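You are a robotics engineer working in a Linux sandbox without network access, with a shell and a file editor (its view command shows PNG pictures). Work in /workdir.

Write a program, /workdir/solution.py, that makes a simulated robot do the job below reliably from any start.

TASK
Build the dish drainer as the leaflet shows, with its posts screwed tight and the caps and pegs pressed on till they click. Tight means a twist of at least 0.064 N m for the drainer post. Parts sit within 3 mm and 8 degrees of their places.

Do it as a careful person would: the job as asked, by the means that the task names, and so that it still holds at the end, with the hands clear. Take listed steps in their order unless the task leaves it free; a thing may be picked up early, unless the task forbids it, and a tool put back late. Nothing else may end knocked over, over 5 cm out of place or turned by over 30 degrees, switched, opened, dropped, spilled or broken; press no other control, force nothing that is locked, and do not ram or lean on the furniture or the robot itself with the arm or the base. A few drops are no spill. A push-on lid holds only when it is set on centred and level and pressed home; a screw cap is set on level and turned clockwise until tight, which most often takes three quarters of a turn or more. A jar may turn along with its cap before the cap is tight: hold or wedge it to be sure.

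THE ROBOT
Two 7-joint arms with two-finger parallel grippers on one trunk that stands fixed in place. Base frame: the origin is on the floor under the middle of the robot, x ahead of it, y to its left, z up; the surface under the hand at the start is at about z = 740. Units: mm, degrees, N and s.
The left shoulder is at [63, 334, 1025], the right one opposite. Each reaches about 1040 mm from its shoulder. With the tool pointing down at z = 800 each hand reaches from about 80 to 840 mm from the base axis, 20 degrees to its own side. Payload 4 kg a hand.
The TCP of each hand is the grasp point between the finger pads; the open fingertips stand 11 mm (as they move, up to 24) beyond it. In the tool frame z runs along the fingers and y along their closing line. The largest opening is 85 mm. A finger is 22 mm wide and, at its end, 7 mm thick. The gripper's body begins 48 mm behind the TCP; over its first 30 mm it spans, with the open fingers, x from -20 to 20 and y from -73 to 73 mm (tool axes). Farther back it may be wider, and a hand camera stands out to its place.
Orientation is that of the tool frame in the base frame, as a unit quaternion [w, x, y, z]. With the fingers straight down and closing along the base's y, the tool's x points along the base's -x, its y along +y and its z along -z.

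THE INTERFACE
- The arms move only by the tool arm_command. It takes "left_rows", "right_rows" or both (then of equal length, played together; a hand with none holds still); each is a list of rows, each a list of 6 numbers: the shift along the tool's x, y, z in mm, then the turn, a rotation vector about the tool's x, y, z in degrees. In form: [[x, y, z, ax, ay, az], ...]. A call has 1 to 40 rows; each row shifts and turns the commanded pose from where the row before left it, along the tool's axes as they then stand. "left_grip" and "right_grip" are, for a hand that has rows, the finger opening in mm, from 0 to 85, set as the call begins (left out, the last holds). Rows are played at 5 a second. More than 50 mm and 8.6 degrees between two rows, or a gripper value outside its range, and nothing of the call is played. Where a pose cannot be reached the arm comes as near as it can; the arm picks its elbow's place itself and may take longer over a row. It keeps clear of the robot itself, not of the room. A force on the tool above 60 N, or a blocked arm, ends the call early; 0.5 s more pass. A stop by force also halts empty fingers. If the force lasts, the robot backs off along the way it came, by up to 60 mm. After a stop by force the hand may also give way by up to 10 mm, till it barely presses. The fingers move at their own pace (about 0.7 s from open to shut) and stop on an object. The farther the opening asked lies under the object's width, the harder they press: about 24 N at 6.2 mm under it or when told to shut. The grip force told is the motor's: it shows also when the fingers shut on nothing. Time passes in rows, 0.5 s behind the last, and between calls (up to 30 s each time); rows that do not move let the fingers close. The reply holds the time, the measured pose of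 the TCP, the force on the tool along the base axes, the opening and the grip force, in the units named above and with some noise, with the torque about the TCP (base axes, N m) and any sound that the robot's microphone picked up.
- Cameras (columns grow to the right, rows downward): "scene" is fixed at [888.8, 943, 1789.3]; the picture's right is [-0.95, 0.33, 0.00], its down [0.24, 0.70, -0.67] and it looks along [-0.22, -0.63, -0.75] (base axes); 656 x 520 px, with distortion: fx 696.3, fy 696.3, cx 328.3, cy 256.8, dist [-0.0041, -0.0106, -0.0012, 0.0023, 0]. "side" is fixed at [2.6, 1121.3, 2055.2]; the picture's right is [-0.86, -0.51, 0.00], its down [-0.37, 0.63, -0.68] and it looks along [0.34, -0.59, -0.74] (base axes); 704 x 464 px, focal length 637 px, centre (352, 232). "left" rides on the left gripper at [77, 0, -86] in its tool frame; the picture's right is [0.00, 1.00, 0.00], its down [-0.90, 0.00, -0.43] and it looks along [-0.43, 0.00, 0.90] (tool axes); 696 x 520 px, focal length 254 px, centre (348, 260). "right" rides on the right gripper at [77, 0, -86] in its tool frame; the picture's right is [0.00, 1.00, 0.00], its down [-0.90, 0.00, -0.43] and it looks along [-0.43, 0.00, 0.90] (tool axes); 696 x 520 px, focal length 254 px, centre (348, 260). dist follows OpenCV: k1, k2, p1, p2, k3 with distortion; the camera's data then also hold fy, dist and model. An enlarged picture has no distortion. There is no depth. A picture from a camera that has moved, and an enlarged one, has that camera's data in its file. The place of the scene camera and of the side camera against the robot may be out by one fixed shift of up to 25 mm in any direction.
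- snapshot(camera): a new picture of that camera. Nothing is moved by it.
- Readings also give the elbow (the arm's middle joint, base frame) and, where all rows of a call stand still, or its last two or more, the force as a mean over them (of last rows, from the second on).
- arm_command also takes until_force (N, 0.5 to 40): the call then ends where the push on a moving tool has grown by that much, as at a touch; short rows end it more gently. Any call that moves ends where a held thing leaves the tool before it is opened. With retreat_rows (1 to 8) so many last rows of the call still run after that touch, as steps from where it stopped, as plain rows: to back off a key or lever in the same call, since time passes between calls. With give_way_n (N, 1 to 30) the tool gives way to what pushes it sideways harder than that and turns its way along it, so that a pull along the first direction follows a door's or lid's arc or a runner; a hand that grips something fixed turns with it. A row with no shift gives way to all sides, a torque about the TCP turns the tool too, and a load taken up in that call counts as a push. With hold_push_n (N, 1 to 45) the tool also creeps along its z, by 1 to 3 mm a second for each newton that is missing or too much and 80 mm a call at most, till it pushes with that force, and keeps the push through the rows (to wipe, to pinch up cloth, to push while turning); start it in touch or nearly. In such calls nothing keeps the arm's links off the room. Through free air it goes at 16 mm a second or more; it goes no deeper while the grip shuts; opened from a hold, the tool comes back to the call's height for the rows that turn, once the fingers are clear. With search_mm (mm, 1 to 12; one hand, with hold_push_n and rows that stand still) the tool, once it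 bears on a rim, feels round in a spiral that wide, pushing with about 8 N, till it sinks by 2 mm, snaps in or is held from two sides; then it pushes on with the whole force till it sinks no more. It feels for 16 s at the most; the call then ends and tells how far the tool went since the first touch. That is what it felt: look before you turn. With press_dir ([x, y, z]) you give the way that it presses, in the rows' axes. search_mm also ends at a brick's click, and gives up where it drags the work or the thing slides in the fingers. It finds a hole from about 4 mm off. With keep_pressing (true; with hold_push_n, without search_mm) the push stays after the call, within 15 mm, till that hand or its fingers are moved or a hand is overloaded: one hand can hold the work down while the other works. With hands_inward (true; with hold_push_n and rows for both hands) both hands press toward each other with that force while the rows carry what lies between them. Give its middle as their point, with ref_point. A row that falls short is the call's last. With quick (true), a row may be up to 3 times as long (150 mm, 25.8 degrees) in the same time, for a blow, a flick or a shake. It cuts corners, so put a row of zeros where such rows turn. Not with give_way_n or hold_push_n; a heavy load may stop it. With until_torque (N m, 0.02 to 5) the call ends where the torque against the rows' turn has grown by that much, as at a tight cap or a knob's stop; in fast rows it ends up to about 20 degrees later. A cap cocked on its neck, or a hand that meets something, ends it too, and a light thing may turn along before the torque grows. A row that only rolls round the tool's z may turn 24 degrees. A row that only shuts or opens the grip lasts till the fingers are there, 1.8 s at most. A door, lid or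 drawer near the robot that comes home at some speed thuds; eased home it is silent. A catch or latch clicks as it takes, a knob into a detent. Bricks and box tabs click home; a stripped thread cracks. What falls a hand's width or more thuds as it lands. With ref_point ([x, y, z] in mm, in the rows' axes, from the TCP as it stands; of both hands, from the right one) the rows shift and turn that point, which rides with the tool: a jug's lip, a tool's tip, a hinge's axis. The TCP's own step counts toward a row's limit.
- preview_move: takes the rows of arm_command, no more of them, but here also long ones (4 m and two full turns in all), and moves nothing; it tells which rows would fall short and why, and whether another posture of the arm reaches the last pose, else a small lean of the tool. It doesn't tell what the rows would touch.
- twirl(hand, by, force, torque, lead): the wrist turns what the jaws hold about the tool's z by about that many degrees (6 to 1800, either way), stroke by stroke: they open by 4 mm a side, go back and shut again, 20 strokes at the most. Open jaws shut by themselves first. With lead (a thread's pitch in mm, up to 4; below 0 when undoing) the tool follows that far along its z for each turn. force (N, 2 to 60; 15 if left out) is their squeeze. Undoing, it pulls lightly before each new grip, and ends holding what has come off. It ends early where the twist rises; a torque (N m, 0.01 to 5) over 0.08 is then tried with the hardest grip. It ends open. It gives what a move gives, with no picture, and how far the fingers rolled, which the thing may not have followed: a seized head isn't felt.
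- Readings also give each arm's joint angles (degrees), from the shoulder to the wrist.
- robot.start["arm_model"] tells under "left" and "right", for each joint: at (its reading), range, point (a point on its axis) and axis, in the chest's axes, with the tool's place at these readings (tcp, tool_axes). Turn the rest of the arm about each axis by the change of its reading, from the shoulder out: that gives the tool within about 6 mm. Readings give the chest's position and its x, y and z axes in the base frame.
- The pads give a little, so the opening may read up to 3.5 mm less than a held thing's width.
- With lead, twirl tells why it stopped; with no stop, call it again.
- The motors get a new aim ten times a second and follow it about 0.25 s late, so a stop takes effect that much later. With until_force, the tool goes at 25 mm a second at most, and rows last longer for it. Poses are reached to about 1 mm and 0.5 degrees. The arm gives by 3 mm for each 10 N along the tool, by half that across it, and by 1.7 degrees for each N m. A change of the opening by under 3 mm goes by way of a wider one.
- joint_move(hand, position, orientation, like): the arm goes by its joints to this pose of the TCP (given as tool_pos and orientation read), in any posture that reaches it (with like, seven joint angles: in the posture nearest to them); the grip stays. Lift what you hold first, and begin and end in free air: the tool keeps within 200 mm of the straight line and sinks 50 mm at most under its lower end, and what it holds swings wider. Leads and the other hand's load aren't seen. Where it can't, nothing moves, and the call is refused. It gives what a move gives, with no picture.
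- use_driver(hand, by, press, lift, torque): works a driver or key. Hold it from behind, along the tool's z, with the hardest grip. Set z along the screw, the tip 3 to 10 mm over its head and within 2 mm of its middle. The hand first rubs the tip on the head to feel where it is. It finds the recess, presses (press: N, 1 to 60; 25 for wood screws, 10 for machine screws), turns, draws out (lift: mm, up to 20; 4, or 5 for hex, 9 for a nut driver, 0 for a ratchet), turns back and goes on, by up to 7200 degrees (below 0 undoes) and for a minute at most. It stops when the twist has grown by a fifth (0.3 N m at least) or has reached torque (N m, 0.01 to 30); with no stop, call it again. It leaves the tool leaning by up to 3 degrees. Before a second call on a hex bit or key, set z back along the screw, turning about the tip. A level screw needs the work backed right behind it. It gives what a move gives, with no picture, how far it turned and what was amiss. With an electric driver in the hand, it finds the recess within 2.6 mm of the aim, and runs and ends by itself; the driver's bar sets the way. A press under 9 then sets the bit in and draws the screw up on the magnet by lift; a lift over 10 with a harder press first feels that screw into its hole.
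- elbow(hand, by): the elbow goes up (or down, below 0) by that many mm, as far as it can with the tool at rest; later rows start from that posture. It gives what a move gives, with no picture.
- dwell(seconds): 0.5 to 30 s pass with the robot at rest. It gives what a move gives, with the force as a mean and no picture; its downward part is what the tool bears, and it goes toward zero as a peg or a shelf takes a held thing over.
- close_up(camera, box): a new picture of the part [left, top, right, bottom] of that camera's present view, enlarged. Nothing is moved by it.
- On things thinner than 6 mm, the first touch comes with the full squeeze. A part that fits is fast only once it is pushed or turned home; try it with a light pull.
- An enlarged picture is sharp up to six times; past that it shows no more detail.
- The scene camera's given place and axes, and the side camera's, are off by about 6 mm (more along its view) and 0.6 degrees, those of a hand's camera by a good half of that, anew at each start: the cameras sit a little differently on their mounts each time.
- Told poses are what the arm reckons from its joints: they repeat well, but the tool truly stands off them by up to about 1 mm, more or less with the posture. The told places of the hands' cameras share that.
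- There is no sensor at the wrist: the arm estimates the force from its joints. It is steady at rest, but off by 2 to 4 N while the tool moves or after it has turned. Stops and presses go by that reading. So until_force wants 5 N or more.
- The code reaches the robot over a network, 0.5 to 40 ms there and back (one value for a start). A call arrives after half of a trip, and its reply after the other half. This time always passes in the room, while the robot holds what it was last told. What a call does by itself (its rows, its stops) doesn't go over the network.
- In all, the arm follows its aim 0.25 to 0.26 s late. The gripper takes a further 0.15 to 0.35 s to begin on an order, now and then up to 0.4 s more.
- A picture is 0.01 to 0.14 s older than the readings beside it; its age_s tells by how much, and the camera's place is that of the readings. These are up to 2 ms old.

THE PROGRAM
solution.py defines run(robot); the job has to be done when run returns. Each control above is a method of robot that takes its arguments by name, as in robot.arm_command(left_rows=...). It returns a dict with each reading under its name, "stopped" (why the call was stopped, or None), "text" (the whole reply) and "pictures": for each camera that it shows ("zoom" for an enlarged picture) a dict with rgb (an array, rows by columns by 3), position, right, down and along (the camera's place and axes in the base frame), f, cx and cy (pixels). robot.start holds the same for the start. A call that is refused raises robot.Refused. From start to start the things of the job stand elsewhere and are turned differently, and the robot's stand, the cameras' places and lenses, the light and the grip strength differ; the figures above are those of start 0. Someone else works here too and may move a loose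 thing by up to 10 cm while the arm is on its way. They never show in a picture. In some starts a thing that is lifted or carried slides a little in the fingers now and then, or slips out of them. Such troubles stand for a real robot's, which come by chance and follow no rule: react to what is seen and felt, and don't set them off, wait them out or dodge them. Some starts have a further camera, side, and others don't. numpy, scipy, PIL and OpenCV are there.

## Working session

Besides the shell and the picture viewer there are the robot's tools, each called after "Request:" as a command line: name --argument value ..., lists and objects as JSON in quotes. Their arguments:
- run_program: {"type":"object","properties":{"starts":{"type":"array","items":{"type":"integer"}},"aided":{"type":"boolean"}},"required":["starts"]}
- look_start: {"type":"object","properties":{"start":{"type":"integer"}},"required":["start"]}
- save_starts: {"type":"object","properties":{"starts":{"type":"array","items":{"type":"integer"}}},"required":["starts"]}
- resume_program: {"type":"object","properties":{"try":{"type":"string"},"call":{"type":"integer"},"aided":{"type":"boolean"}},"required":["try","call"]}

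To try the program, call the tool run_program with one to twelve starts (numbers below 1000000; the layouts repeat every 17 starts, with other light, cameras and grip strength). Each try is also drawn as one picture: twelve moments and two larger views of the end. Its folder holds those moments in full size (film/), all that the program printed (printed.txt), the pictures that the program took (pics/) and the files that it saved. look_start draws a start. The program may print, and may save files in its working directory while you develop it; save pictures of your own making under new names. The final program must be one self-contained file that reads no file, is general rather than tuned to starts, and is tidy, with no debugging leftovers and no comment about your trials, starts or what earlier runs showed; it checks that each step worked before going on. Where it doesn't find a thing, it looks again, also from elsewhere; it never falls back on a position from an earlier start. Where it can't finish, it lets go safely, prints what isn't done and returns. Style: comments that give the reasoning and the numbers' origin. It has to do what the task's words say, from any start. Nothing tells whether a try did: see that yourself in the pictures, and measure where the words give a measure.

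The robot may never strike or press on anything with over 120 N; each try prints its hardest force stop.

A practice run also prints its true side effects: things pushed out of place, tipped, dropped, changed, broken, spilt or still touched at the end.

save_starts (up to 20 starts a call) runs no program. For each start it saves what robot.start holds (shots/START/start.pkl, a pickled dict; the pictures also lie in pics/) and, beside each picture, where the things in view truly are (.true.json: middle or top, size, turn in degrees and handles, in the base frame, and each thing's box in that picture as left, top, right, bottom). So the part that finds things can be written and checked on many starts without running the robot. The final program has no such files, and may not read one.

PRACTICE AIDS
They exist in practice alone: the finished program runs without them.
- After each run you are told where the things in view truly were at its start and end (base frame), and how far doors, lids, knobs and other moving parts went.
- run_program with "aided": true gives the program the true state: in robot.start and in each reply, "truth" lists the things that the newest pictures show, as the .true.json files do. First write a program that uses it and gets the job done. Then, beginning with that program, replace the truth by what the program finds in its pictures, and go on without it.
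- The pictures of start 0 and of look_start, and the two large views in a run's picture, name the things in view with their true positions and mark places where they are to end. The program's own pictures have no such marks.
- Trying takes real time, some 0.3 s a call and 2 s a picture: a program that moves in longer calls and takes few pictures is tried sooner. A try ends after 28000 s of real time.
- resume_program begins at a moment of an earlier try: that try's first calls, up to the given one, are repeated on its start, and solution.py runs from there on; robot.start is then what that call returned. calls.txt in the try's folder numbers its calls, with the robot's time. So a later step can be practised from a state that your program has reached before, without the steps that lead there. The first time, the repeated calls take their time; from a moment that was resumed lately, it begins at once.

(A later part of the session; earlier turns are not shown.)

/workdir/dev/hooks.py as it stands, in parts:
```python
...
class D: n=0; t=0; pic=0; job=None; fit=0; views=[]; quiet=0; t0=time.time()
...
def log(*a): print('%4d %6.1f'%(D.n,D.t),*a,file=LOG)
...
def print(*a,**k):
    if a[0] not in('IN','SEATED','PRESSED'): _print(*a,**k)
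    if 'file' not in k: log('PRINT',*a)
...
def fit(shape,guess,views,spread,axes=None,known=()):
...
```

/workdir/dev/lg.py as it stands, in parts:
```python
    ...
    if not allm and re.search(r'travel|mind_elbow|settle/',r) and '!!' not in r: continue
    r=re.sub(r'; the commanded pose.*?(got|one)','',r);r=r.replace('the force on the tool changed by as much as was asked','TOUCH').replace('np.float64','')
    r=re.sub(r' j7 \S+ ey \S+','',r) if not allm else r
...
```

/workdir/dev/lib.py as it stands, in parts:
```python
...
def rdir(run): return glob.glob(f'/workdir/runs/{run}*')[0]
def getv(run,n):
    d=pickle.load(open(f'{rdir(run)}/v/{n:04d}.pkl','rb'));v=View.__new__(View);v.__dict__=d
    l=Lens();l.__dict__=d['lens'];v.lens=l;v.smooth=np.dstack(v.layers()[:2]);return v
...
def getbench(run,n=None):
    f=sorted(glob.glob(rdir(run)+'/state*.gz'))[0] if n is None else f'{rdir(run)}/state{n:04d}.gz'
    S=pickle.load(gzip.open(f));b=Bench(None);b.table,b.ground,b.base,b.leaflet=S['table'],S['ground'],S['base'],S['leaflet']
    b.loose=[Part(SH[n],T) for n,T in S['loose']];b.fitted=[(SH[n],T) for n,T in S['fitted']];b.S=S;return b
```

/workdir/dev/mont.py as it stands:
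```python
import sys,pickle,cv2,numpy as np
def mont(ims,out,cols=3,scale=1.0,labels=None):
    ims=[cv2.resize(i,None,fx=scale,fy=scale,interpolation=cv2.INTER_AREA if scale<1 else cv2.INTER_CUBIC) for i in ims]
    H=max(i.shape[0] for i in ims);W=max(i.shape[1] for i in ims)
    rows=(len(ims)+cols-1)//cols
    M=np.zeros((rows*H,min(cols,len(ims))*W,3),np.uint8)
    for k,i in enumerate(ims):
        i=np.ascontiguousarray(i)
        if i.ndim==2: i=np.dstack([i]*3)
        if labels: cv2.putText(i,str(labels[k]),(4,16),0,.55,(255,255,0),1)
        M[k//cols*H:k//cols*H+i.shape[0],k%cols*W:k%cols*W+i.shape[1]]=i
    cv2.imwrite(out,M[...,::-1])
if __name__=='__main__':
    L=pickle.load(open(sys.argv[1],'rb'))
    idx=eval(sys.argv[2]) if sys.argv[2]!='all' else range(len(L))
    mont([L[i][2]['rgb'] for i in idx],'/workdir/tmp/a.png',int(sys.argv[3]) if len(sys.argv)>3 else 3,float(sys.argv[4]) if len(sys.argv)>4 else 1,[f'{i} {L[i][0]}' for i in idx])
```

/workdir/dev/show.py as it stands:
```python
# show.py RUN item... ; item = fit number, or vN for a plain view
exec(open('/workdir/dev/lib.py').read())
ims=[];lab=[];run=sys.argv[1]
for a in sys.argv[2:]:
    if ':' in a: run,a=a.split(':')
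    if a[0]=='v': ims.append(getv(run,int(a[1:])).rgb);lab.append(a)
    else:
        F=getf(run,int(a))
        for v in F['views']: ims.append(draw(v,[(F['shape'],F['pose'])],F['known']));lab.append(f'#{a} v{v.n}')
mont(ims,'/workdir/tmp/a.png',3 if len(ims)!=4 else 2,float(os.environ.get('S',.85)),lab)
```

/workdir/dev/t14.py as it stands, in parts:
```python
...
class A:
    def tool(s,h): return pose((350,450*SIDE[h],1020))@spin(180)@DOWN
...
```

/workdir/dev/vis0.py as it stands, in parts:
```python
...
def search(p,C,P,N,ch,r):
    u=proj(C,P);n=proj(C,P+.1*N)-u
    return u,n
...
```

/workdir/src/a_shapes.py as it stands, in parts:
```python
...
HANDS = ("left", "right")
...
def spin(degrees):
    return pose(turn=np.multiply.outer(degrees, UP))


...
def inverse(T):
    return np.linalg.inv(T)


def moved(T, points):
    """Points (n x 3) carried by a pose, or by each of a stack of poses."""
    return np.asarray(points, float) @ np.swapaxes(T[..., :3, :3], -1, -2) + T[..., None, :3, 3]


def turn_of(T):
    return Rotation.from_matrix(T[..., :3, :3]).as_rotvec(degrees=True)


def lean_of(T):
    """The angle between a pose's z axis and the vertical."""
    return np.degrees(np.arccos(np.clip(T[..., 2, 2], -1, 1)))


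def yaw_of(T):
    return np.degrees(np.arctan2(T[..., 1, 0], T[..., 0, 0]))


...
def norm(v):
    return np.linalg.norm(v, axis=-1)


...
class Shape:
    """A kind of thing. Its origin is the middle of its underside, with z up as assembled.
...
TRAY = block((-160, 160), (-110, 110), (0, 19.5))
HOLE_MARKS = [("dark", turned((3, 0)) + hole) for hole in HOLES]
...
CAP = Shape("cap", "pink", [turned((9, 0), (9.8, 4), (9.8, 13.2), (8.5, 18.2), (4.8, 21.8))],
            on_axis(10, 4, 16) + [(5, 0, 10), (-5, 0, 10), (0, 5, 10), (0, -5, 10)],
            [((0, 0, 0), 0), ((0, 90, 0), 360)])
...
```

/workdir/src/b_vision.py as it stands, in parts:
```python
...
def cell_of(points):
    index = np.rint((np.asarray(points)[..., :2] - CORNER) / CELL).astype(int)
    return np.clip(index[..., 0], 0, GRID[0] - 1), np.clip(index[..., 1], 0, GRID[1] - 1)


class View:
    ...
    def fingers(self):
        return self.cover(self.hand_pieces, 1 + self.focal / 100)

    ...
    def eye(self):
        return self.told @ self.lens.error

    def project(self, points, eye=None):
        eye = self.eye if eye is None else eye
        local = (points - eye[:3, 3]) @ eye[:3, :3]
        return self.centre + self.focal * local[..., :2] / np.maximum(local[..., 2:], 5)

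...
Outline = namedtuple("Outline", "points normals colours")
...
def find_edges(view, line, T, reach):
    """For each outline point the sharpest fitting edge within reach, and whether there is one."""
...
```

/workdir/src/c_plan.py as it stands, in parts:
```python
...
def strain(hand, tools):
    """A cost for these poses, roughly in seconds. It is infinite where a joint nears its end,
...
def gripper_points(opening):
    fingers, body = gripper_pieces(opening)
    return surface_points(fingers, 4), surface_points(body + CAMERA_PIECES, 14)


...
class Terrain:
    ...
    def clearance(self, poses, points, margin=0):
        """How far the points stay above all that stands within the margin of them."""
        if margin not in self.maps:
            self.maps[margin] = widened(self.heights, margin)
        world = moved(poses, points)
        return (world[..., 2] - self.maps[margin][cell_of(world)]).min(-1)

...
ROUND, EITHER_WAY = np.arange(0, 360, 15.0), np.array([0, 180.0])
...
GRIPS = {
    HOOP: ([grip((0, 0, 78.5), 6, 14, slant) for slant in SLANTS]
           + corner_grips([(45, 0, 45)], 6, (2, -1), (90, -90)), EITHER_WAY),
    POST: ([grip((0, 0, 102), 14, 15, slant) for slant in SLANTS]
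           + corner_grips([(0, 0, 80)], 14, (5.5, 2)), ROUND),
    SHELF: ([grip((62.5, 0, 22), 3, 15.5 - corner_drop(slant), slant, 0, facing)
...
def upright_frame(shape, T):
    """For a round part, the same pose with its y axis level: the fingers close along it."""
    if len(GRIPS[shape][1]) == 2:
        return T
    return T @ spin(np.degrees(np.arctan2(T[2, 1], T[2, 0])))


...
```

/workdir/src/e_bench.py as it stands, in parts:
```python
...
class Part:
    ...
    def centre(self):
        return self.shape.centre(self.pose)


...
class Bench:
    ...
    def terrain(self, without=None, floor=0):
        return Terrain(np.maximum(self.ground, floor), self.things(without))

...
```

View /workdir/tmp/a.png

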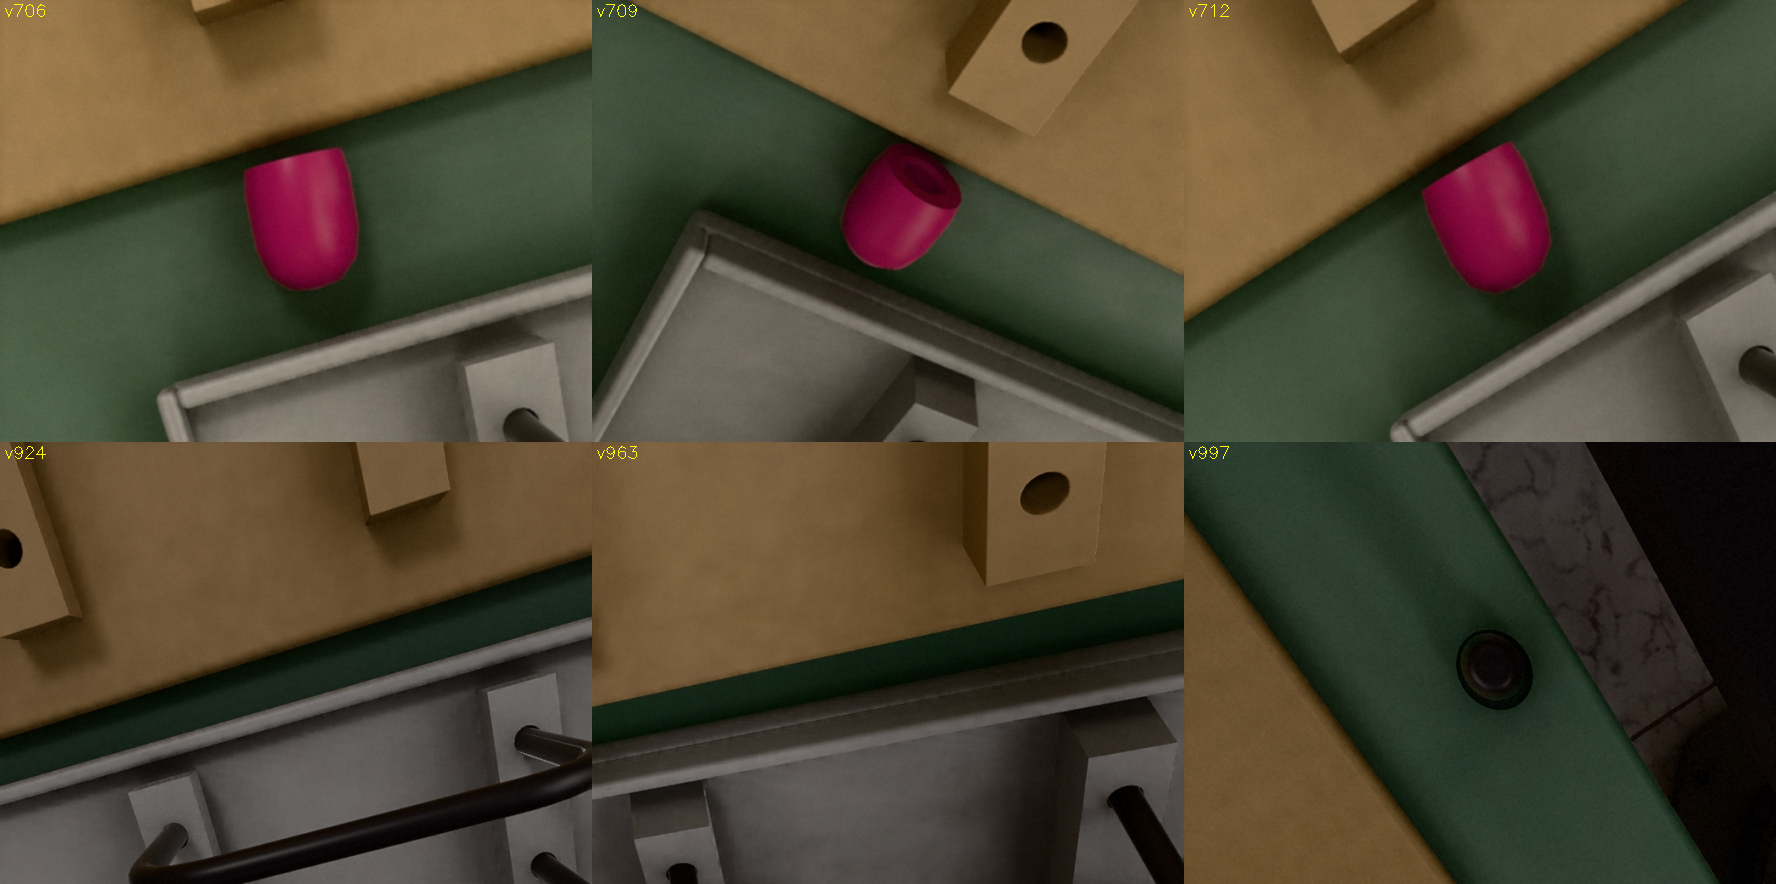

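```bash
cd /workdir && cat dev/t14.py | head -14; ls runs/014_start33/state*; cat > dev/t16.py <<'E'
exec(open('/workdir/dev/lib.py').read())
b=getbench('014_start33',709)
for p in b.loose: print(p.shape.name,p.centre,lean_of(p.pose))
print(b.base[:3,3],yaw_of(b.base))
part=[p for p in b.loose if p.shape is CAP and norm(p.centre[:2]-(461,155))<5][0]
ter=b.terrain(part)
i,j=cell_of(part.centre);print(ter.heights[i-14:i+15:2,j-12:j+13].astype(int)-740)
starts=upright_frame(CAP,part.pose)@spin(ROUND)
for hand in HANDS:
  for g in GRIPS[CAP][0]:
    picks=starts@g.tool;lv=np.abs(picks[:,2,1])<.3
    s=np.isfinite(strain(hand,picks))&lv
    if s.any():
        r=[ter.clearance(picks[s],gripper_points(27)[0]).max(),ter.clearance(picks[s],gripper_points(19)[0]).max(),(ter.clearance(picks[s],gripper_points(27)[1],8)-4).max()]
        if min(r)>-2 and hand=='left': print(hand,g.tool[:3,3],turn_of(g.tool),np.round(r,1))
E
python3 dev/t16.py
```

```text
exec(open('/workdir/dev/lib.py').read())
def tl(T):
    t,y=tilt_and_yaw(T);return 'y%.0f t%.0f'%(y,norm(t))
class A:
    def tool(s,h): return pose((350,450*SIDE[h],1020))@spin(180)@DOWN
for s in map(int,sys.argv[1:]):
    S=pickle.load(open(f'tmp/bench{s}.pkl','rb'));b=Bench(None);b.table,b.ground,b.base,b.leaflet=S['table'],S['ground'],S['base'],S['leaflet']
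    b.loose=[Part(SH[n],T) for n,T in S['loose'] if n in('peg','shelf','cup')]
    for t in truth(s):
        c=np.array(t['centre'])
        for sh in (HOOP,POST,CAP):
            if sh.name in t['name']:
                R=spin(t['yaw']+(90 if sh is HOOP else 0))@pose(turn=(0,t['tilt'] if t['tilt']>45 else 0,0))
                T=pose(c)@R@pose(-sh.middle);T=sh.set_down(T,740 if moved(T,sh.vertices)[:,2].min()<744 else 748);b.loose.append(Part(sh,T))
runs/014_start33/state0081.gz
runs/014_start33/state0112.gz
runs/014_start33/state0154.gz
runs/014_start33/state0185.gz
runs/014_start33/state0216.gz
runs/014_start33/state0247.gz
runs/014_start33/state0260.gz
runs/014_start33/state0320.gz
runs/014_start33/state0382.gz
runs/014_start33/state0447.gz
runs/014_start33/state0510.gz
runs/014_start33/state0541.gz
runs/014_start33/state0615.gz
runs/014_start33/state0655.gz
runs/014_start33/state0709.gz
runs/014_start33/state0715.gz
cup [ 777.91 -448.85  784.44] 0.17021882363196866
cap [335.05 224.59 749.03] 1.0252062556134651
cap [461.48 156.56 754.11] 1.041178085703024
peg [370.54 -95.92 777.23] 0.16379081881402774
peg [ 649.47 -271.06  776.73] 0.31068086163766273
cap [460.84 154.65 749.82] 90.49083747661479
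[537.32 -24.21 742.1 ] -89.72546437596355
[[22 22 22  0  0  0  0  0  0  0  0  0  0  0  0  0  0  8  8  8  8  8  8  8  8]
 [22 22 22  0  0  0  0  0  0  0  0  0  0  0  0  0  0  8  8  8  8  8  8  8  8]
 [22 22 22  0  0  0  0  0  0  0  0  0  0  0  0  0  0  8  8  8  8  8  8  8  8]
 [22 22 22  0  0  0  0  0  0  0  0  0  0  0  0  0  0  8  8  8  8  8  8  8  8]
 [22 22 22  0  0  0  0  0  0  0  0  9  0  0  0  0  0  8  8  8  8  8  8  8 23]
 [22 22 22  0  0  0  0 14 16 16 17 17 17 17 17 17 16 16  8  8  8  8  8  8 23]
 [22 22 22  0  0  0 15 17 18 18 19 19 19 19 19 19 18 18  8  8  8  8  8  8 23]
 [22 22 22  0  0  0 15 17 18 19 19 19 19 19 19 19 19 18  8  8  8  8  8  8 23]
 [22 22 22  0  0  0 13 16 17 17 18 18 18 18 18 18 18 17  8  8  8  8  8  8 23]
 [22 22 22  0  0  0  0  0 12 13 15 15 15 15 15 15 14 14  8  8  8  8  8  8 23]
 [22 22 22  0  0  0  0  0  0  0  0  0  0  0  0  0  0  8  8  8  8  8  8  8  8]
 [22 22 22  0  0  0  0  0  0  0  0  0  0  0  0  0  0  8  8  8  8  8  8  8  8]
 [22 22 22  0  0  0  0  0  0  0  0  0  0  0  0  0  0  8  8  8  8  8  8  8  8]
 [22 22 22  0  0  0  0  0  0  0  0  0  0  0  0  0  0  8  8  8  8  8  8  8  8]
 [22 22 22  0  0  0  0  0  0  0  0  0  0  0  0  0  0  8  8  8  8  8  8  8  8]]
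```

```bash
cd /workdir && for s in 17 20 24 33; do grep -h 'fingers rolled' runs/014_start$s/log.txt | sed 's/.*!! //; s/| stopped.*//' | tr '\n' ';'; echo; grep -h 'IN post\|SEATED post' runs/014_start$s/log.txt | sed 's/.*PRINT//' | tr '\n' ';'; echo; grep -h '====' runs/014_start$s/log.txt | awk '{printf "%s:%s(%s) ", $5,int($2),$8}'; echo; done; python3 dev/lg.py 014_start17 262 345 a | grep 'screw' | cut -c1-150 | head -24; ls runs | tr '\n' ' '
```

```text
fingers rolled: 1.0 | strokes: 2 ;fingers rolled: 1.0 | strokes: 2 ;fingers rolled: 1.0 | strokes: 2 ;
 IN post [1.1 5.5 0. ] True 0; SEATED post 0.96 [0.2 0.4 0.1]; IN post [1.  4.3 0.3] False 0; SEATED post 0.77 [0.6 0.6 0. ]; IN post [0.6 5.  0. ] False 0; SEATED post 0.94 [0.1 1.7 0.3]; IN post [0.2 5.4 0.1] False 0; SEATED post 0.9 [0.1 2.3 0.3];
hoop:93(266) hoop:160(399) hoop:194(493) hoop:226(582) hoop:261(675) post:295(766) post:437(1060) post:591(1315) post:709(1616) shelf:832(1919) cap:873(2027) cap:920(2166) cap:942(2228) cap:989(2324) 
fingers rolled: 1.0 | strokes: 2 ;fingers rolled: 1.0 | strokes: 2 ;fingers rolled: 1.0 | strokes: 2 ;fingers rolled: 1.0 | strokes: 2 ;
 IN post [0.4 3.1 0.2] True 0; SEATED post 0.97 [0.4 1.2 0.2]; IN post [0.5 3.5 0.2] False 0; SEATED post 0.96 [1.2 1.2 0.2]; IN post [0.4 4.3 0.2] False 0; SEATED post 0.93 [0.4 0.6 0.1]; IN post [0.4 3.8 0.2] False 0; SEATED post 0.97 [0.7 0.4 0.1];
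hoop:91(271) hoop:152(388) hoop:186(483) hoop:222(583) hoop:256(677) hoop:276(724) post:308(808) post:436(1078) post:550(1261) post:658(1527) shelf:767(1803) cap:802(1893) cap:850(2045) cap:890(2168) cap:932(2293) cap:985(2473) cap:1033(2610) cap:1084(2733) cap:1139(2863) peg:1189(2979) peg:1236(3101) peg:1320(3258) peg:1394(3398) cup:1438(3518) 
fingers rolled: 1.0 | strokes: 2 ;fingers rolled: 1.0 | strokes: 2 ;fingers rolled: 1.0 | strokes: 2 ;fingers rolled: 1.0 | strokes: 2 ;
 IN post [0.3 4.6 0.2] False 0; SEATED post 0.87 [0.5 2.1 0.1]; IN post [0.5 4.6 0.1] False 0; SEATED post 0.84 [0.7 1.1 0.2]; IN post [0.6 5.3 0.3] False 0; SEATED post 0.95 [0.3 2.1 0.3]; IN post [0.9 4.4 0.3] False 0; SEATED post 0.95 [0.2 0.9 0.1];
hoop:110(299) hoop:173(430) hoop:206(520) hoop:242(615) hoop:274(707) post:308(792) post:424(1014) post:550(1222) post:661(1467) shelf:773(1742) cap:813(1846) cap:854(1936) cap:902(2094) cap:942(2194) 
fingers rolled: 1.0 | strokes: 2 ;fingers rolled: 1.0 | strokes: 2 ;fingers rolled: 1.0 | strokes: 2 ;fingers rolled: 2.0 | strokes: 2 ;
 IN post [1.4 5.2 0.3] False 0; SEATED post 0.9 [0.9 2.9 0.2]; IN post [0.8 3.  0.2] False 0; SEATED post 0.97 [0.4 0.1 0.3]; IN post [ 1.8 -1.8  0.4] False 0; SEATED post 0.88 [0.3 1.8 0.2]; IN post [1.1 3.5 0.3] False 0; SEATED post 0.95 [0.6 0.7 0.2];
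hoop:105(295) hoop:167(422) hoop:223(597) hoop:257(686) hoop:292(783) post:328(876) post:343(903) post:455(1104) post:571(1286) post:693(1603) shelf:813(1917) cap:849(2015) cap:924(2288) cap:970(2434) cap:1027(2574) cap:1057(2638) 
264 r screw/install 5 [717.9 -113.6 868.8] y-50 t[-0. 0.] F [-1.3, -0.9, 2.0] w 28.1 0.1 j7 112 ey -214
265 r set_fingers/screw 1 {'right_grip': 0.0} [718. -114.1 868.5] y-50 t[-0. 0.] F [-1.8, 0.2, 2.5] w 13.9 26.0 j7 112 ey -214
266 r screw/install 14 [717.4 -112.4 868.2] y90 t[-0. -0.] F [-3.0, 2.2, 1.1] w 13.9 26.3 j7 -97 ey -156
267 r set_fingers/screw 1 {'right_grip': 28.0} [718.2 -114.1 868.6] y90 t[-0. -0.] F [-2.8, -1.7, 1.6] w 27.6 0.0 j7 -97 ey -157
268 r screw/install 15 [717.4 -113.6 867.7] y-50 t[-0. -0.] F [-2.4, -0.4, 2.2] w 27.6 0.0 j7 102 ey -267
269 r set_fingers/screw 1 {'right_grip': 0.0} [717.4 -113.6 868.9] y-50 t[-0. -0.] F [-4.3, 0.1, 1.8] w 13.9 25.9 j7 102 ey -266
270 r screw/install 14 [717.5 -113.4 868.1] y90 t[0. -0.] F [-4.7, -1.3, 2.0] w 13.9 25.7 j7 -96 ey -148
271 r set_fingers/screw 1 {'right_grip': 28.0} [717.6 -113.4 868.2] y90 t[0. 0.] F [-2.5, -0.9, 3.2] w 27.6 0.1 j7 -95 ey -148
272 r screw/install 15 [717.8 -114.5 868.7] y-50 t[-0. 0.] F [-1.1, 0.2, 3.4] w 27.6 0.0 j7 102 ey -267
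273 r set_fingers/screw 1 {'right_grip': 0.0} [718. -114.4 868.8] y-50 t[-0. 0.] F [0.9, 0.7, 2.8] w 13.9 26.2 j7 102 ey -267
274 r screw/install 14 [717.2 -113.8 868. ] y90 t[-0. 0.] F [-6.7, 1.4, 0.5] w 13.9 25.3 j7 -97 ey -156
275 r set_fingers/screw 1 {'right_grip': 28.0} [718.1 -114.4 869.3] y90 t[-0. 0.] F [-3.5, -0.9, 1.3] w 27.6 0.1 j7 -97 ey -158
276 r screw/install 15 [716.8 -113.8 868. ] y-50 t[-0. -0.] F [-2.1, -0.1, 0.2] w 27.6 0.0 j7 102 ey -267
277 r set_fingers/screw 1 {'right_grip': 0.0} [716.5 -113.9 868. ] y-50 t[-0. 0.] F [-1.9, -0.3, 0.8] w 13.9 25.8 j7 102 ey -266
278 r screw/install 14 [717.3 -114.8 867.5] y90 t[-0. 0.] F [-0.1, -4.3, -0.1] w 13.9 25.3 j7 -96 ey -147
279 r set_fingers/screw 1 {'right_grip': 28.0} [717.1 -113.1 868.6] y90 t[-0. -0.] F [-3.4, -1.9, -1.1] w 27.6 0.1 j7 -95 ey -147
280 r screw/install 15 [717.3 -114.4 867.9] y-50 t[0. 0.] F [-1.7, -0.5, 3.6] w 27.6 0.1 j7 102 ey -269
281 r set_fingers/screw 1 {'right_grip': 0.0} [717.8 -114. 868. ] y-50 t[0. -0.] F [-0.4, -0.9, 1.0] w 13.9 26.0 j7 102 ey -269
282 r screw/install 14 [717.6 -115.1 867.3] y90 t[-0. 0.] F [-3.0, -2.3, 1.5] w 13.9 25.9 j7 -96 ey -156
283 r set_fingers/screw 1 {'right_grip': 28.0} [717.3 -114.3 868.1] y90 t[-0. 0.] F [-4.5, 2.0, 0.8] w 27.6 0.1 j7 -96 ey -156
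284 r screw/install 15 [717.7 -114.5 868.3] y-50 t[0. -0.] F [-1.6, -0.2, -1.3] w 27.6 0.0 j7 99 ey -280
285 r set_fingers/screw 1 {'right_grip': 0.0} [718.1 -114.2 868.4] y-50 t[0. -0.] F [0.3, -0.9, -1.0] w 13.9 26.2 j7 99 ey -279
286 r screw/install 14 [717.3 -114.6 868.3] y90 t[0. -0.] F [-4.5, -1.4, 2.9] w 13.9 26.2 j7 -97 ey -159
287 r set_fingers/screw 1 {'right_grip': 28.0} [717.5 -114. 867.9] y90 t[0. -0.] F [-1.5, -0.1, 0.2] w 27.6 0.1 j7 -97 ey -159
002_start11 003_start11 004_start11 005_start11 006_start11 007_start11 008_start11 009_start11 010_start11 011_start0 011_start10 011_start14 011_start16 011_start4 011_start7 012_start16 013_start11 013_start3 014_start17 014_start20 014_start24 014_start33 
```

```bash
cd /workdir && for s in 17 20 24 33; do grep -h -B1 -A1 "search_mm" runs/014_start$s/log.txt | awk '$1<500 && $1>0' | sed 's/ j7 [-0-9]* ey [-0-9]*//; s/the commanded pose.*//; s/the force on the tool changed by as much as was asked/TOUCH/' | tr -s ' ' | cut -c1-260; done; python3 dev/lg.py 014_start33 130 154 | cut -c1-200
```

```text
 251 326.6 l lower/insert 7 [ 720.9 -109.4 872. ] y139 t[-13. -15.] F [0.0, -0.8, -0.2] w 13.9 25.6 !! stopped in row 7 (left hand): TOUCH; 
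 252 343.7 l press/insert 10 {'hold_push_n': 8, 'search_mm': 4} [ 714.8 -111.1 871. ] y139 t[-13. -16.] F [-4.0, -2.4, 7.9] w 13.9 25.4 !! the left tool went since the first touch: [-5.6, -1.8, -0.8]
 253 346.2 l press/insert 10 {'hold_push_n': 8} [ 714.8 -111.1 871. ] y139 t[-13. -15.] F [-3.2, -2.1, 7.8] w 13.9 25.6 
 267 335.7 l lower/insert 7 [ 338.8 -194.4 872.1] y165 t[-0. 0.] F [-0.9, 0.5, 0.6] w 13.9 34.3 !! stopped in row 7 (left hand): TOUCH; 
 268 352.8 l press/insert 10 {'hold_push_n': 8, 'search_mm': 4} [ 338.7 -192.6 871. ] y165 t[-0. 0.] F [1.3, 0.4, 5.9] w 13.9 34.6 !! the left tool went since the first touch: [0.1, 1.7, -1.0]
 269 355.3 l press/insert 10 {'hold_push_n': 8} [ 338.7 -192.6 871. ] y165 t[-0. 0.] F [1.6, 0.9, 7.3] w 13.9 34.8 
 324 457.4 l lower/insert 7 [266.5 13.9 872.5] y77 t[-0. -0.] F [0.0, -0.5, 0.1] w 13.6 43.9 !! stopped in row 7 (left hand): TOUCH; 
 325 464.1 l press/insert 10 {'hold_push_n': 8, 'search_mm': 4} [265.6 13.7 872.6] y77 t[-0. -0.] F [-1.2, -0.1, -1.1] w 13.6 43.9 !! the left tool went since the first touch: [-1.0, -0.3, 0.0] | stopped in row 10 (left hand): it sank and bears again, or is he
 326 465.2 l insert/install 3 [266.3 13.6 883.9] y77 t[-0. -0.] F [0.7, -0.1, -0.6] w 13.6 44.4 
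 135 191.7 l lower/insert 10 [534.6 87. 856. ] y-180 t[1. 1.] F [0.5, -0.8, 0.7] w 5.5 25.1 !! stopped in row 7 (left hand): TOUCH; 
 136 208.8 l press/insert 10 {'hold_push_n': 8, 'search_mm': 4} [535. 86.4 853.1] y-180 t[1. 0.] F [-0.6, -4.6, 9.0] w 5.5 24.6 !! the left tool went since the first touch: [0.3, -0.4, -2.6]
 137 211.3 l press/insert 10 {'hold_push_n': 12} [535. 85.6 853.1] y-180 t[1. 0.] F [-1.0, -3.9, 11.0] w 5.5 24.5 
132  fit#39 base_in drainer [130] a0.67 n124 c [535.4 -18.8 752.2] lean 0.2 d [-0. 1.4 1.2] [-0. -0. 0.1]
132  fit#40 base_in drainer [132] a0.65 n119 c [534.9 -19.7 751. ] lean 0.2 d [-0.5 0.5 0. ] [0. 0. -0.4]
132  fit#41 look_at_held hoop [131, 132] a0.89 n134 c [536.3 86.7 836.7] lean 0.9 d [-0.2 0.3 -2. ] [-0.7 0.4 -0.1]
135 l lower/insert 10 [534.6 87. 856. ] y-180 t[1. 1.] F [0.5, -0.8, 0.7] w 5.5 25.1 !! stop7: TOUCH
136 l press/insert 10 {'hold_push_n': 8, 'search_mm': 4} [535. 86.4 853.1] y-180 t[1. 0.] F [-0.6, -4.6, 9.0] w 5.5 24.6 !! the left tool went since the first touch: [0.3, -0.4, -2.6]
137 l press/insert 10 {'hold_push_n': 12} [535. 85.6 853.1] y-180 t[1. 0.] F [-1.0, -3.9, 11.0] w 5.5 24.5
140  fit#44 look_at_held hoop [139, 140] a0.91 n135 c [535.1 87.1 806.8] lean 2.6 d [-0.7 -1.2 -0.2] [2.4 0.2 -0.6]
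140 PRINT IN hoop [4.3 13.3 2.4] True 0
141 l insert/install 3 [534.2 86.3 858.7] y-180 t[1. 1.] F [-1.6, -3.7, -0.5] w 5.5 25.1
144  fit#47 look_at_held hoop [143, 144] a0.92 n136 c [534.3 88.2 812.9] lean 2.6 d [0.3 -0.2 -0.5] [-0.1 -0.2 0.3]
148 l lower/insert 9 [535.5 84.8 838.6] y180 t[-1. 1.] F [-0.3, 0.1, -0.8] w 5.5 24.6
149 l press/insert 10 {'hold_push_n': 12} [535.1 84.2 838.1] y180 t[-2. 1.] F [-2.1, 0.3, 11.3] w 5.5 24.8
149 PRINT IN hoop [2.6 -1.8 0.6] False 0
150 l set_fingers/let_go 1 {'left_grip': 20.0} [534.8 84.2 838.1] y180 t[-2. 1.] F [-0.9, 0.2, -0.6] w 20.0 0.1
151 l install/install 5 [534.7 84.9 875.8] y180 t[-2. 1.] F [-0.5, 0.7, -3.1] w 20.0 0.0
154  fit#50 install hoop [153, 154] a0.93 n230 c [535.2 85.8 793.4] lean 0.7 d [-0.3 0.2 -0.7] [-0.4 -0.5 -0. ]
154 PRINT SEATED hoop 0.93 [0.1 -0.7 0.7]
154 ==== install hoop 2 real 597
```

```bash
cd /workdir && python3 - <<'E'
import re,glob,collections
for s in (17,20,24,33):
    st=None;D=collections.OrderedDict()
    for l in open(f'runs/014_start{s}/log.txt'):
        m=re.search(r'==== install (\w+) (\d+)',l)
        if m: st=m[1]+m[2]
        m=re.search(r'fit#\d+ base_in \w+ \[\d+\] a([\d.]+) n(\d+) c \[\s*\S+\s+\S+\s+(\S+)\s*\]',l)
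        if m and int(st.lstrip('hopstelfcagu'))<10: D.setdefault(st,[]).append('%d/%s'%(float(m[1])*100,round(float(m[3].strip(']'))-749.75)))
    print(s,' '.join(k+':'+','.join(v) for k,v in D.items()))
E
tail -8 runs/014_start20/log.txt | cut -c1-170; cat dev/off.py | head -40
```

```text
17 hoop0:93/-1,93/-1,91/-1,90/-1 hoop1:93/-1,81/-1,90/-1,80/-1 hoop2:92/-1,83/0,92/-1,86/0 hoop3:90/-1,87/-1,90/-1,82/-1 hoop4:88/-1,84/-1,89/-1,83/-1 post5:86/0,95/-1,80/0,95/-1,90/-1,79/0,80/0,83/0,86/0 post6:84/0,79/0,86/0,98/1,98/0 post7:85/0,76/0,81/0,80/0,83/0 post8:81/-1,75/-1,77/0,76/-1 shelf9:85/-1,81/-1,81/-1,80/-1
20 hoop0:95/-1,78/-1,97/-1,70/-1 hoop1:90/-1,77/-1,92/-1,71/-1 hoop2:85/-1,78/-1,90/0,73/-1 hoop3:85/-1,77/-1,84/-1,76/-1 hoop4:77/-1,77/-2,79/-1,81/-2 post5:60/-1,61/-1,73/-1,56/0,59/0,75/0,71/-1,73/-1 post6:73/-1,77/-1,75/-1,76/-1 post7:67/-1,72/-1,68/-1,74/-1 post8:78/-1,71/-1,80/-1,70/-1 shelf9:71/-1,74/-1,77/-1,74/-1
24 hoop0:87/0,60/-2,91/0,48/-2,56/-2 hoop1:78/0,69/-1,81/0,64/-1 hoop2:69/0,73/-1,72/0,71/-1 hoop3:67/-1,73/-2,70/-1,78/-2 hoop4:69/-1,81/-1,66/-1,83/-1 post5:68/-1,89/-1,79/-1,75/-1 post6:67/-1,72/-1,61/-1,75/-1,73/-1,73/-1 post7:71/-1,84/-1,71/-1,83/-1 post8:67/-1,76/-1,70/-1,78/-1 shelf9:83/-1,81/-1,83/-1,84/-2
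33 hoop0:91/2,92/1,86/1,94/1 hoop1:67/2,65/1,79/1,77/0,94/1,81/0,86/1,80/0 hoop2:78/1,86/0,76/1,82/0 hoop3:81/1,80/0,84/1,81/0 hoop4:79/1,76/0,78/1,73/0 post5:66/-1,74/0,78/0,79/0 post6:81/1,82/0,88/1,89/1 post7:68/1,74/0,70/1,73/0 post8:74/1,73/0,73/1,72/0 shelf9:97/1,75/1,66/1,73/1
1101 1482.2   fit#521 base_in shelf [1101] a0.99 n86 c [ 420.  -138.8  878.5] lean 0.1 d [ 0.4  0.8 -0.6] [ 0.1 -0.  -0.1]
1101 1482.2   fit#522 install cup [1100, 1101] a0.62 n106 c [ 419.1 -140.6  852.4] lean 1.0 d [ 0.2 -0.9 -1.7] [-1.  -0.2 -0.3]
1101 1482.2 PRINT SEATED cup 0.62 [ 1.7 -1.7  1. ]
1102 1484.7 l travel/park 5  [ 348.7  449.7 1018.6] y-180 t[-0. -0.] F [1.8, 1.9, 1.6] w 85.1 0.1 j7 24 ey 340 
1103 1485.8 l travel/park 3  [ 350.3  449.9 1020.2] y-180 t[-0. -0.] F [0.9, 0.5, 1.9] w 85.1 0.0 j7 23 ey 340 
1104 1487.4 r travel/park 5  [ 348.4 -449.9 1019.8] y180 t[ 0. -0.] F [-1.0, -1.1, -0.5] w 68.0 0.0 j7 26 ey -329 
1105 1488.5 r travel/park 3  [ 350.7 -450.2 1019.5] y180 t[-0.  0.] F [-0.7, 0.2, 0.0] w 68.0 0.0 j7 25 ey -327 
1105 1488.5 PRINT end t 1488 real 3608 calls 1105
import pickle,json,time,sys,glob
for f in sorted(glob.glob('/workdir/src/[a-c]_*.py')): exec(compile(open(f).read(),f,'exec'))
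sys.path.insert(0,'/workdir/dev')
from mont import mont
np.set_printoptions(precision=2,suppress=True,linewidth=170)
def q2T(p,q):
    T=pose(p);T[:3,:3]=Rotation.from_quat([q[1],q[2],q[3],q[0]]).as_matrix();return T
def load(path,lenses=None):
    L=pickle.load(open(path,'rb'));lenses=lenses or {h:Lens() for h in HANDS};out=[];off={}
    for tag,h,p,r in L:
        if h not in HANDS: out.append(None);continue
        T=np.eye(4);A=np.c_[p['right'],p['down'],p['along']];U,_,V=np.linalg.svd(A);T[:3,:3]=U@V
        tool=q2T(r[h+'_tool_pos'],r[h+'_orientation'])
        off.setdefault(h,p['position']-(tool@CAMERA)[:3,3]);T[:3,3]=p['position']-off[h]
        v=View(p,lenses[h],T,r[h+'_gripper_width']);v.tag=tag;v.hand=h;v.tool=tool;out.append(v)
    return out,lenses
def truth(s):
    D={}
    for f in glob.glob(f'/workdir/shots/{s%17}/pics/*.true.json'):
        for t in json.load(open(f))['things']: D[(t['name'],tuple(t['centre']))]=t
    return list(D.values())
def draw(view,items,known=(),mask=True):
    im=view.rgb.copy()
    if mask:
        for c in cv2.findContours(view.fingers,cv2.RETR_LIST,cv2.CHAIN_APPROX_NONE)[0]: cv2.drawContours(im,[c],-1,(0,120,255),1)
    for shape,T in items:
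        line=outline(shape,T,view,known)
        if len(line.points)<2: continue
        e,ok=find_edges(view,line,T,1.2)
        for u,k in zip(view.project(moved(T,line.points)),ok): cv2.circle(im,tuple(int(round(v)) for v in u),0 if view.focal<300 else 1,(0,255,0) if k else (255,255,0),-1)
    return im
def calib(V,b):
    S=[]
    for v in V:
        if v is not None and (v.tag in('cal','start','survey') or v.tag.startswith('base')):
            f=fit(BASE,b,[v],(4,4,3,.3,.3,1))
            if f.agreement>.8 and f.count>70: S.append((v,f.pose))
    S[0]=(S[0][0],S[0][1])
    return calibrate(S),S
```

```bash
cd /workdir && grep -h 'base_in' runs/014_start20/log.txt | awk '$1>243 && $1<275' | cut -c1-110;  grep -h 'base_in' runs/014_start24/log.txt | grep 'a0.48\|a0.61' | cut -c1-110; grep -h 'base_in' runs/014_start33/log.txt | grep 'a0.6[57]' | cut -c1-110
```

```text
 265  332.1   fit#73 base_in drainer [263] a0.60 n247 c [424.5 -54.8 748.6] lean 0.2 d [-0.4  0.  -0.2] [-0.  
 265  332.1   fit#74 base_in drainer [263] a0.61 n255 c [424.6 -54.7 748.5] lean 0.2 d [-0.4  0.1 -0.2] [-0.  
 265  332.1   fit#75 base_in drainer [265] a0.73 n261 c [424.8 -54.1 749. ] lean 0.2 d [-0.1  0.6  0.2] [ 0.  
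 272  355.3   fit#77 base_in drainer [270] a0.57 n129 c [424.5 -51.3 749.7] lean 0.2 d [-0.1  3.3  1.1] [-0.  
 272  355.3   fit#78 base_in drainer [270] a0.59 n133 c [424.6 -50.8 749.8] lean 0.2 d [-0.   3.9  1.3] [-0.  
 272  355.3   fit#79 base_in drainer [272] a0.75 n269 c [424.5 -53.4 749.3] lean 0.2 d [-0.1  1.3  0.7] [ 0.  
 117  173.5   fit#35 base_in drainer [117] a0.48 n51 c [399.1 108.1 747.8] lean 0.2 d [-3.   2.9 -2. ] [-0.1  
 329  465.2   fit#83 base_in drainer [327] a0.61 n179 c [401.9 105.5 748.4] lean 0.1 d [ 0.1 -0.5 -0.4] [ 0.  
 132  187.5   fit#39 base_in drainer [130] a0.67 n124 c [535.4 -18.8 752.2] lean 0.2 d [-0.   1.4  1.2] [-0.  
 132  187.5   fit#40 base_in drainer [132] a0.65 n119 c [534.9 -19.7 751. ] lean 0.2 d [-0.5  0.5  0. ] [ 0.  
```

```bash
cd /workdir && python3 dev/show.py 014_start20 73 77 014_start24:35 83 014_start33:39 40
```

```text
(no output)
```

View /workdir/tmp/a.png

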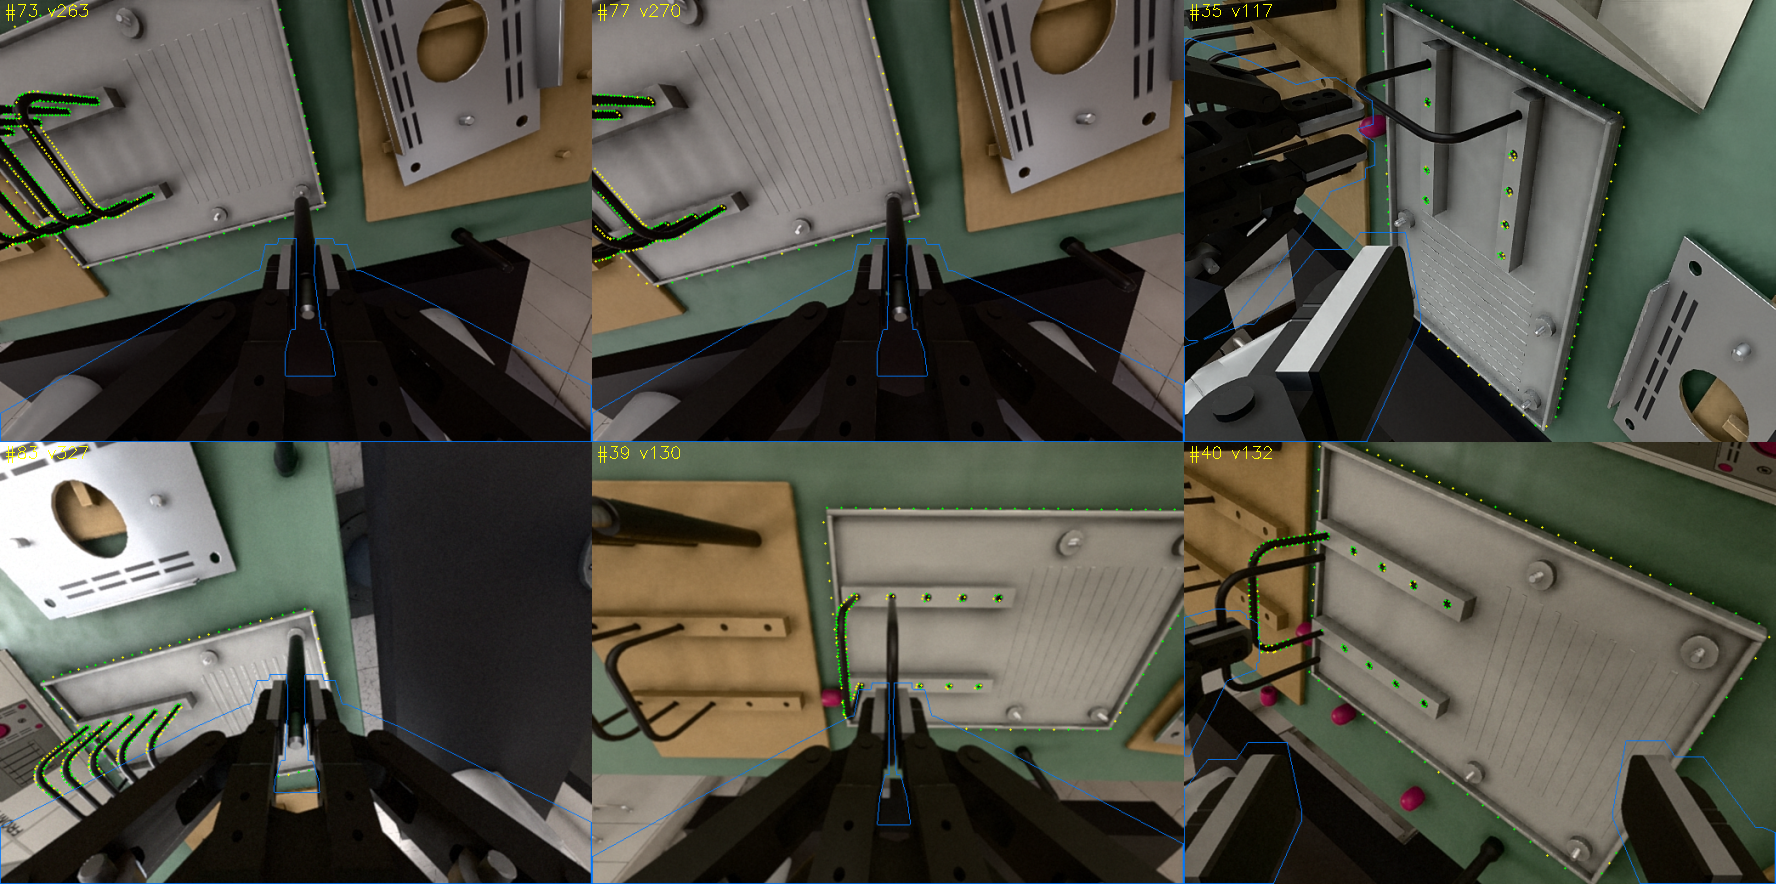

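```bash
cd /workdir && cat >> dev/lib.py <<'E'
def survey_views(run):
    b=getbench(run);V=[]
    for f in sorted(glob.glob(rdir(run)+'/v/*.pkl')):
        n=int(os.path.basename(f)[:4])
        if n>b.S['n']: break
        v=getv(run,n);v.lens.__dict__.update(b.S['lenses'][v.hand]);V.append(v)
    return b,V
RUNS14=['014_start17','014_start20','014_start24','014_start33']
E
cat > dev/t17.py <<'E'
exec(open('/workdir/dev/lib.py').read())
holes=Shape('h','dark',[TRAY],marks=HOLE_MARKS)
R=[]
for run in RUNS14:
    b,V=survey_views(run)
    for v in V:
        f=fit(holes,b.base,[v],(.7,.7,.5,.05,.05,.15))
        if f.agreement<.85 or f.count<55: continue
        T=f.pose;eye=moved(inverse(T),[v.eye[:3,3]])[0]
        for ax,s in ((0,1),(0,-1),(1,1),(1,-1)):
            half=(160,110)[ax];t=np.linspace(-.8,.8,30)*(110,160)[ax]
            d=s*eye[ax]-half # >0: the camera is outside this side
            z=0 if d>0 else 19.5
            P=np.zeros((30,3));P[:,ax]=s*half;P[:,1-ax]=t;P[:,2]=z
            Q=P.copy();Q[:,ax]+=s
            uv=v.project(moved(T,P));uq=v.project(moved(T,Q));tan=uv[-1]-uv[0];tan/=norm(tan);nr=np.array([tan[1],-tan[0]])
            per=(uq-uv)@nr
            if per.mean()<0: nr=-nr;per=-per
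            ok=((uv>6)&(uv<v.size-6)).all(1);ij=uv.astype(int);ok[ok]=v.fingers[ij[ok,1],ij[ok,0]]==0
            if ok.sum()<8: continue
            line=Outline(P[ok],np.tile(nr,(ok.sum(),1)),np.full(ok.sum(),2))
            e,fd=find_edges(v,line,T,4)
            if fd.sum()<8: continue
            m=((e-uv[ok])@nr/per[ok])[fd]
            if m.std()>1.2: continue
            R.append((ax,np.degrees(np.arctan2(d,eye[2]-z)),np.median(m),v.focal))
R=np.array(R)
for ax in (0,1):
    for lo in range(-60,60,10):
        k=(R[:,0]==ax)&(R[:,1]>=lo)&(R[:,1]<lo+10)
        if k.any(): print(ax,lo,k.sum(),np.median(R[k,2]).round(2),R[k,2].std().round(2))
E
python3 dev/t17.py
```

```text
0 -60 3 -1.11 0.43
0 -50 11 -0.54 0.67
0 -40 3 -0.35 0.12
0 -30 5 -0.17 0.42
0 -20 14 -0.23 0.36
0 -10 5 1.1 0.46
0 0 7 -0.54 0.45
0 10 3 -1.04 0.5
0 20 2 -1.98 0.09
1 -60 6 -0.99 0.25
1 -50 8 -0.74 0.17
1 -40 8 -0.06 0.31
1 -30 22 -0.23 0.37
1 -20 9 0.25 0.47
1 -10 8 1.01 0.47
1 0 3 -0.42 0.29
1 10 7 -1.41 0.28
1 20 2 -1.91 0.41
```

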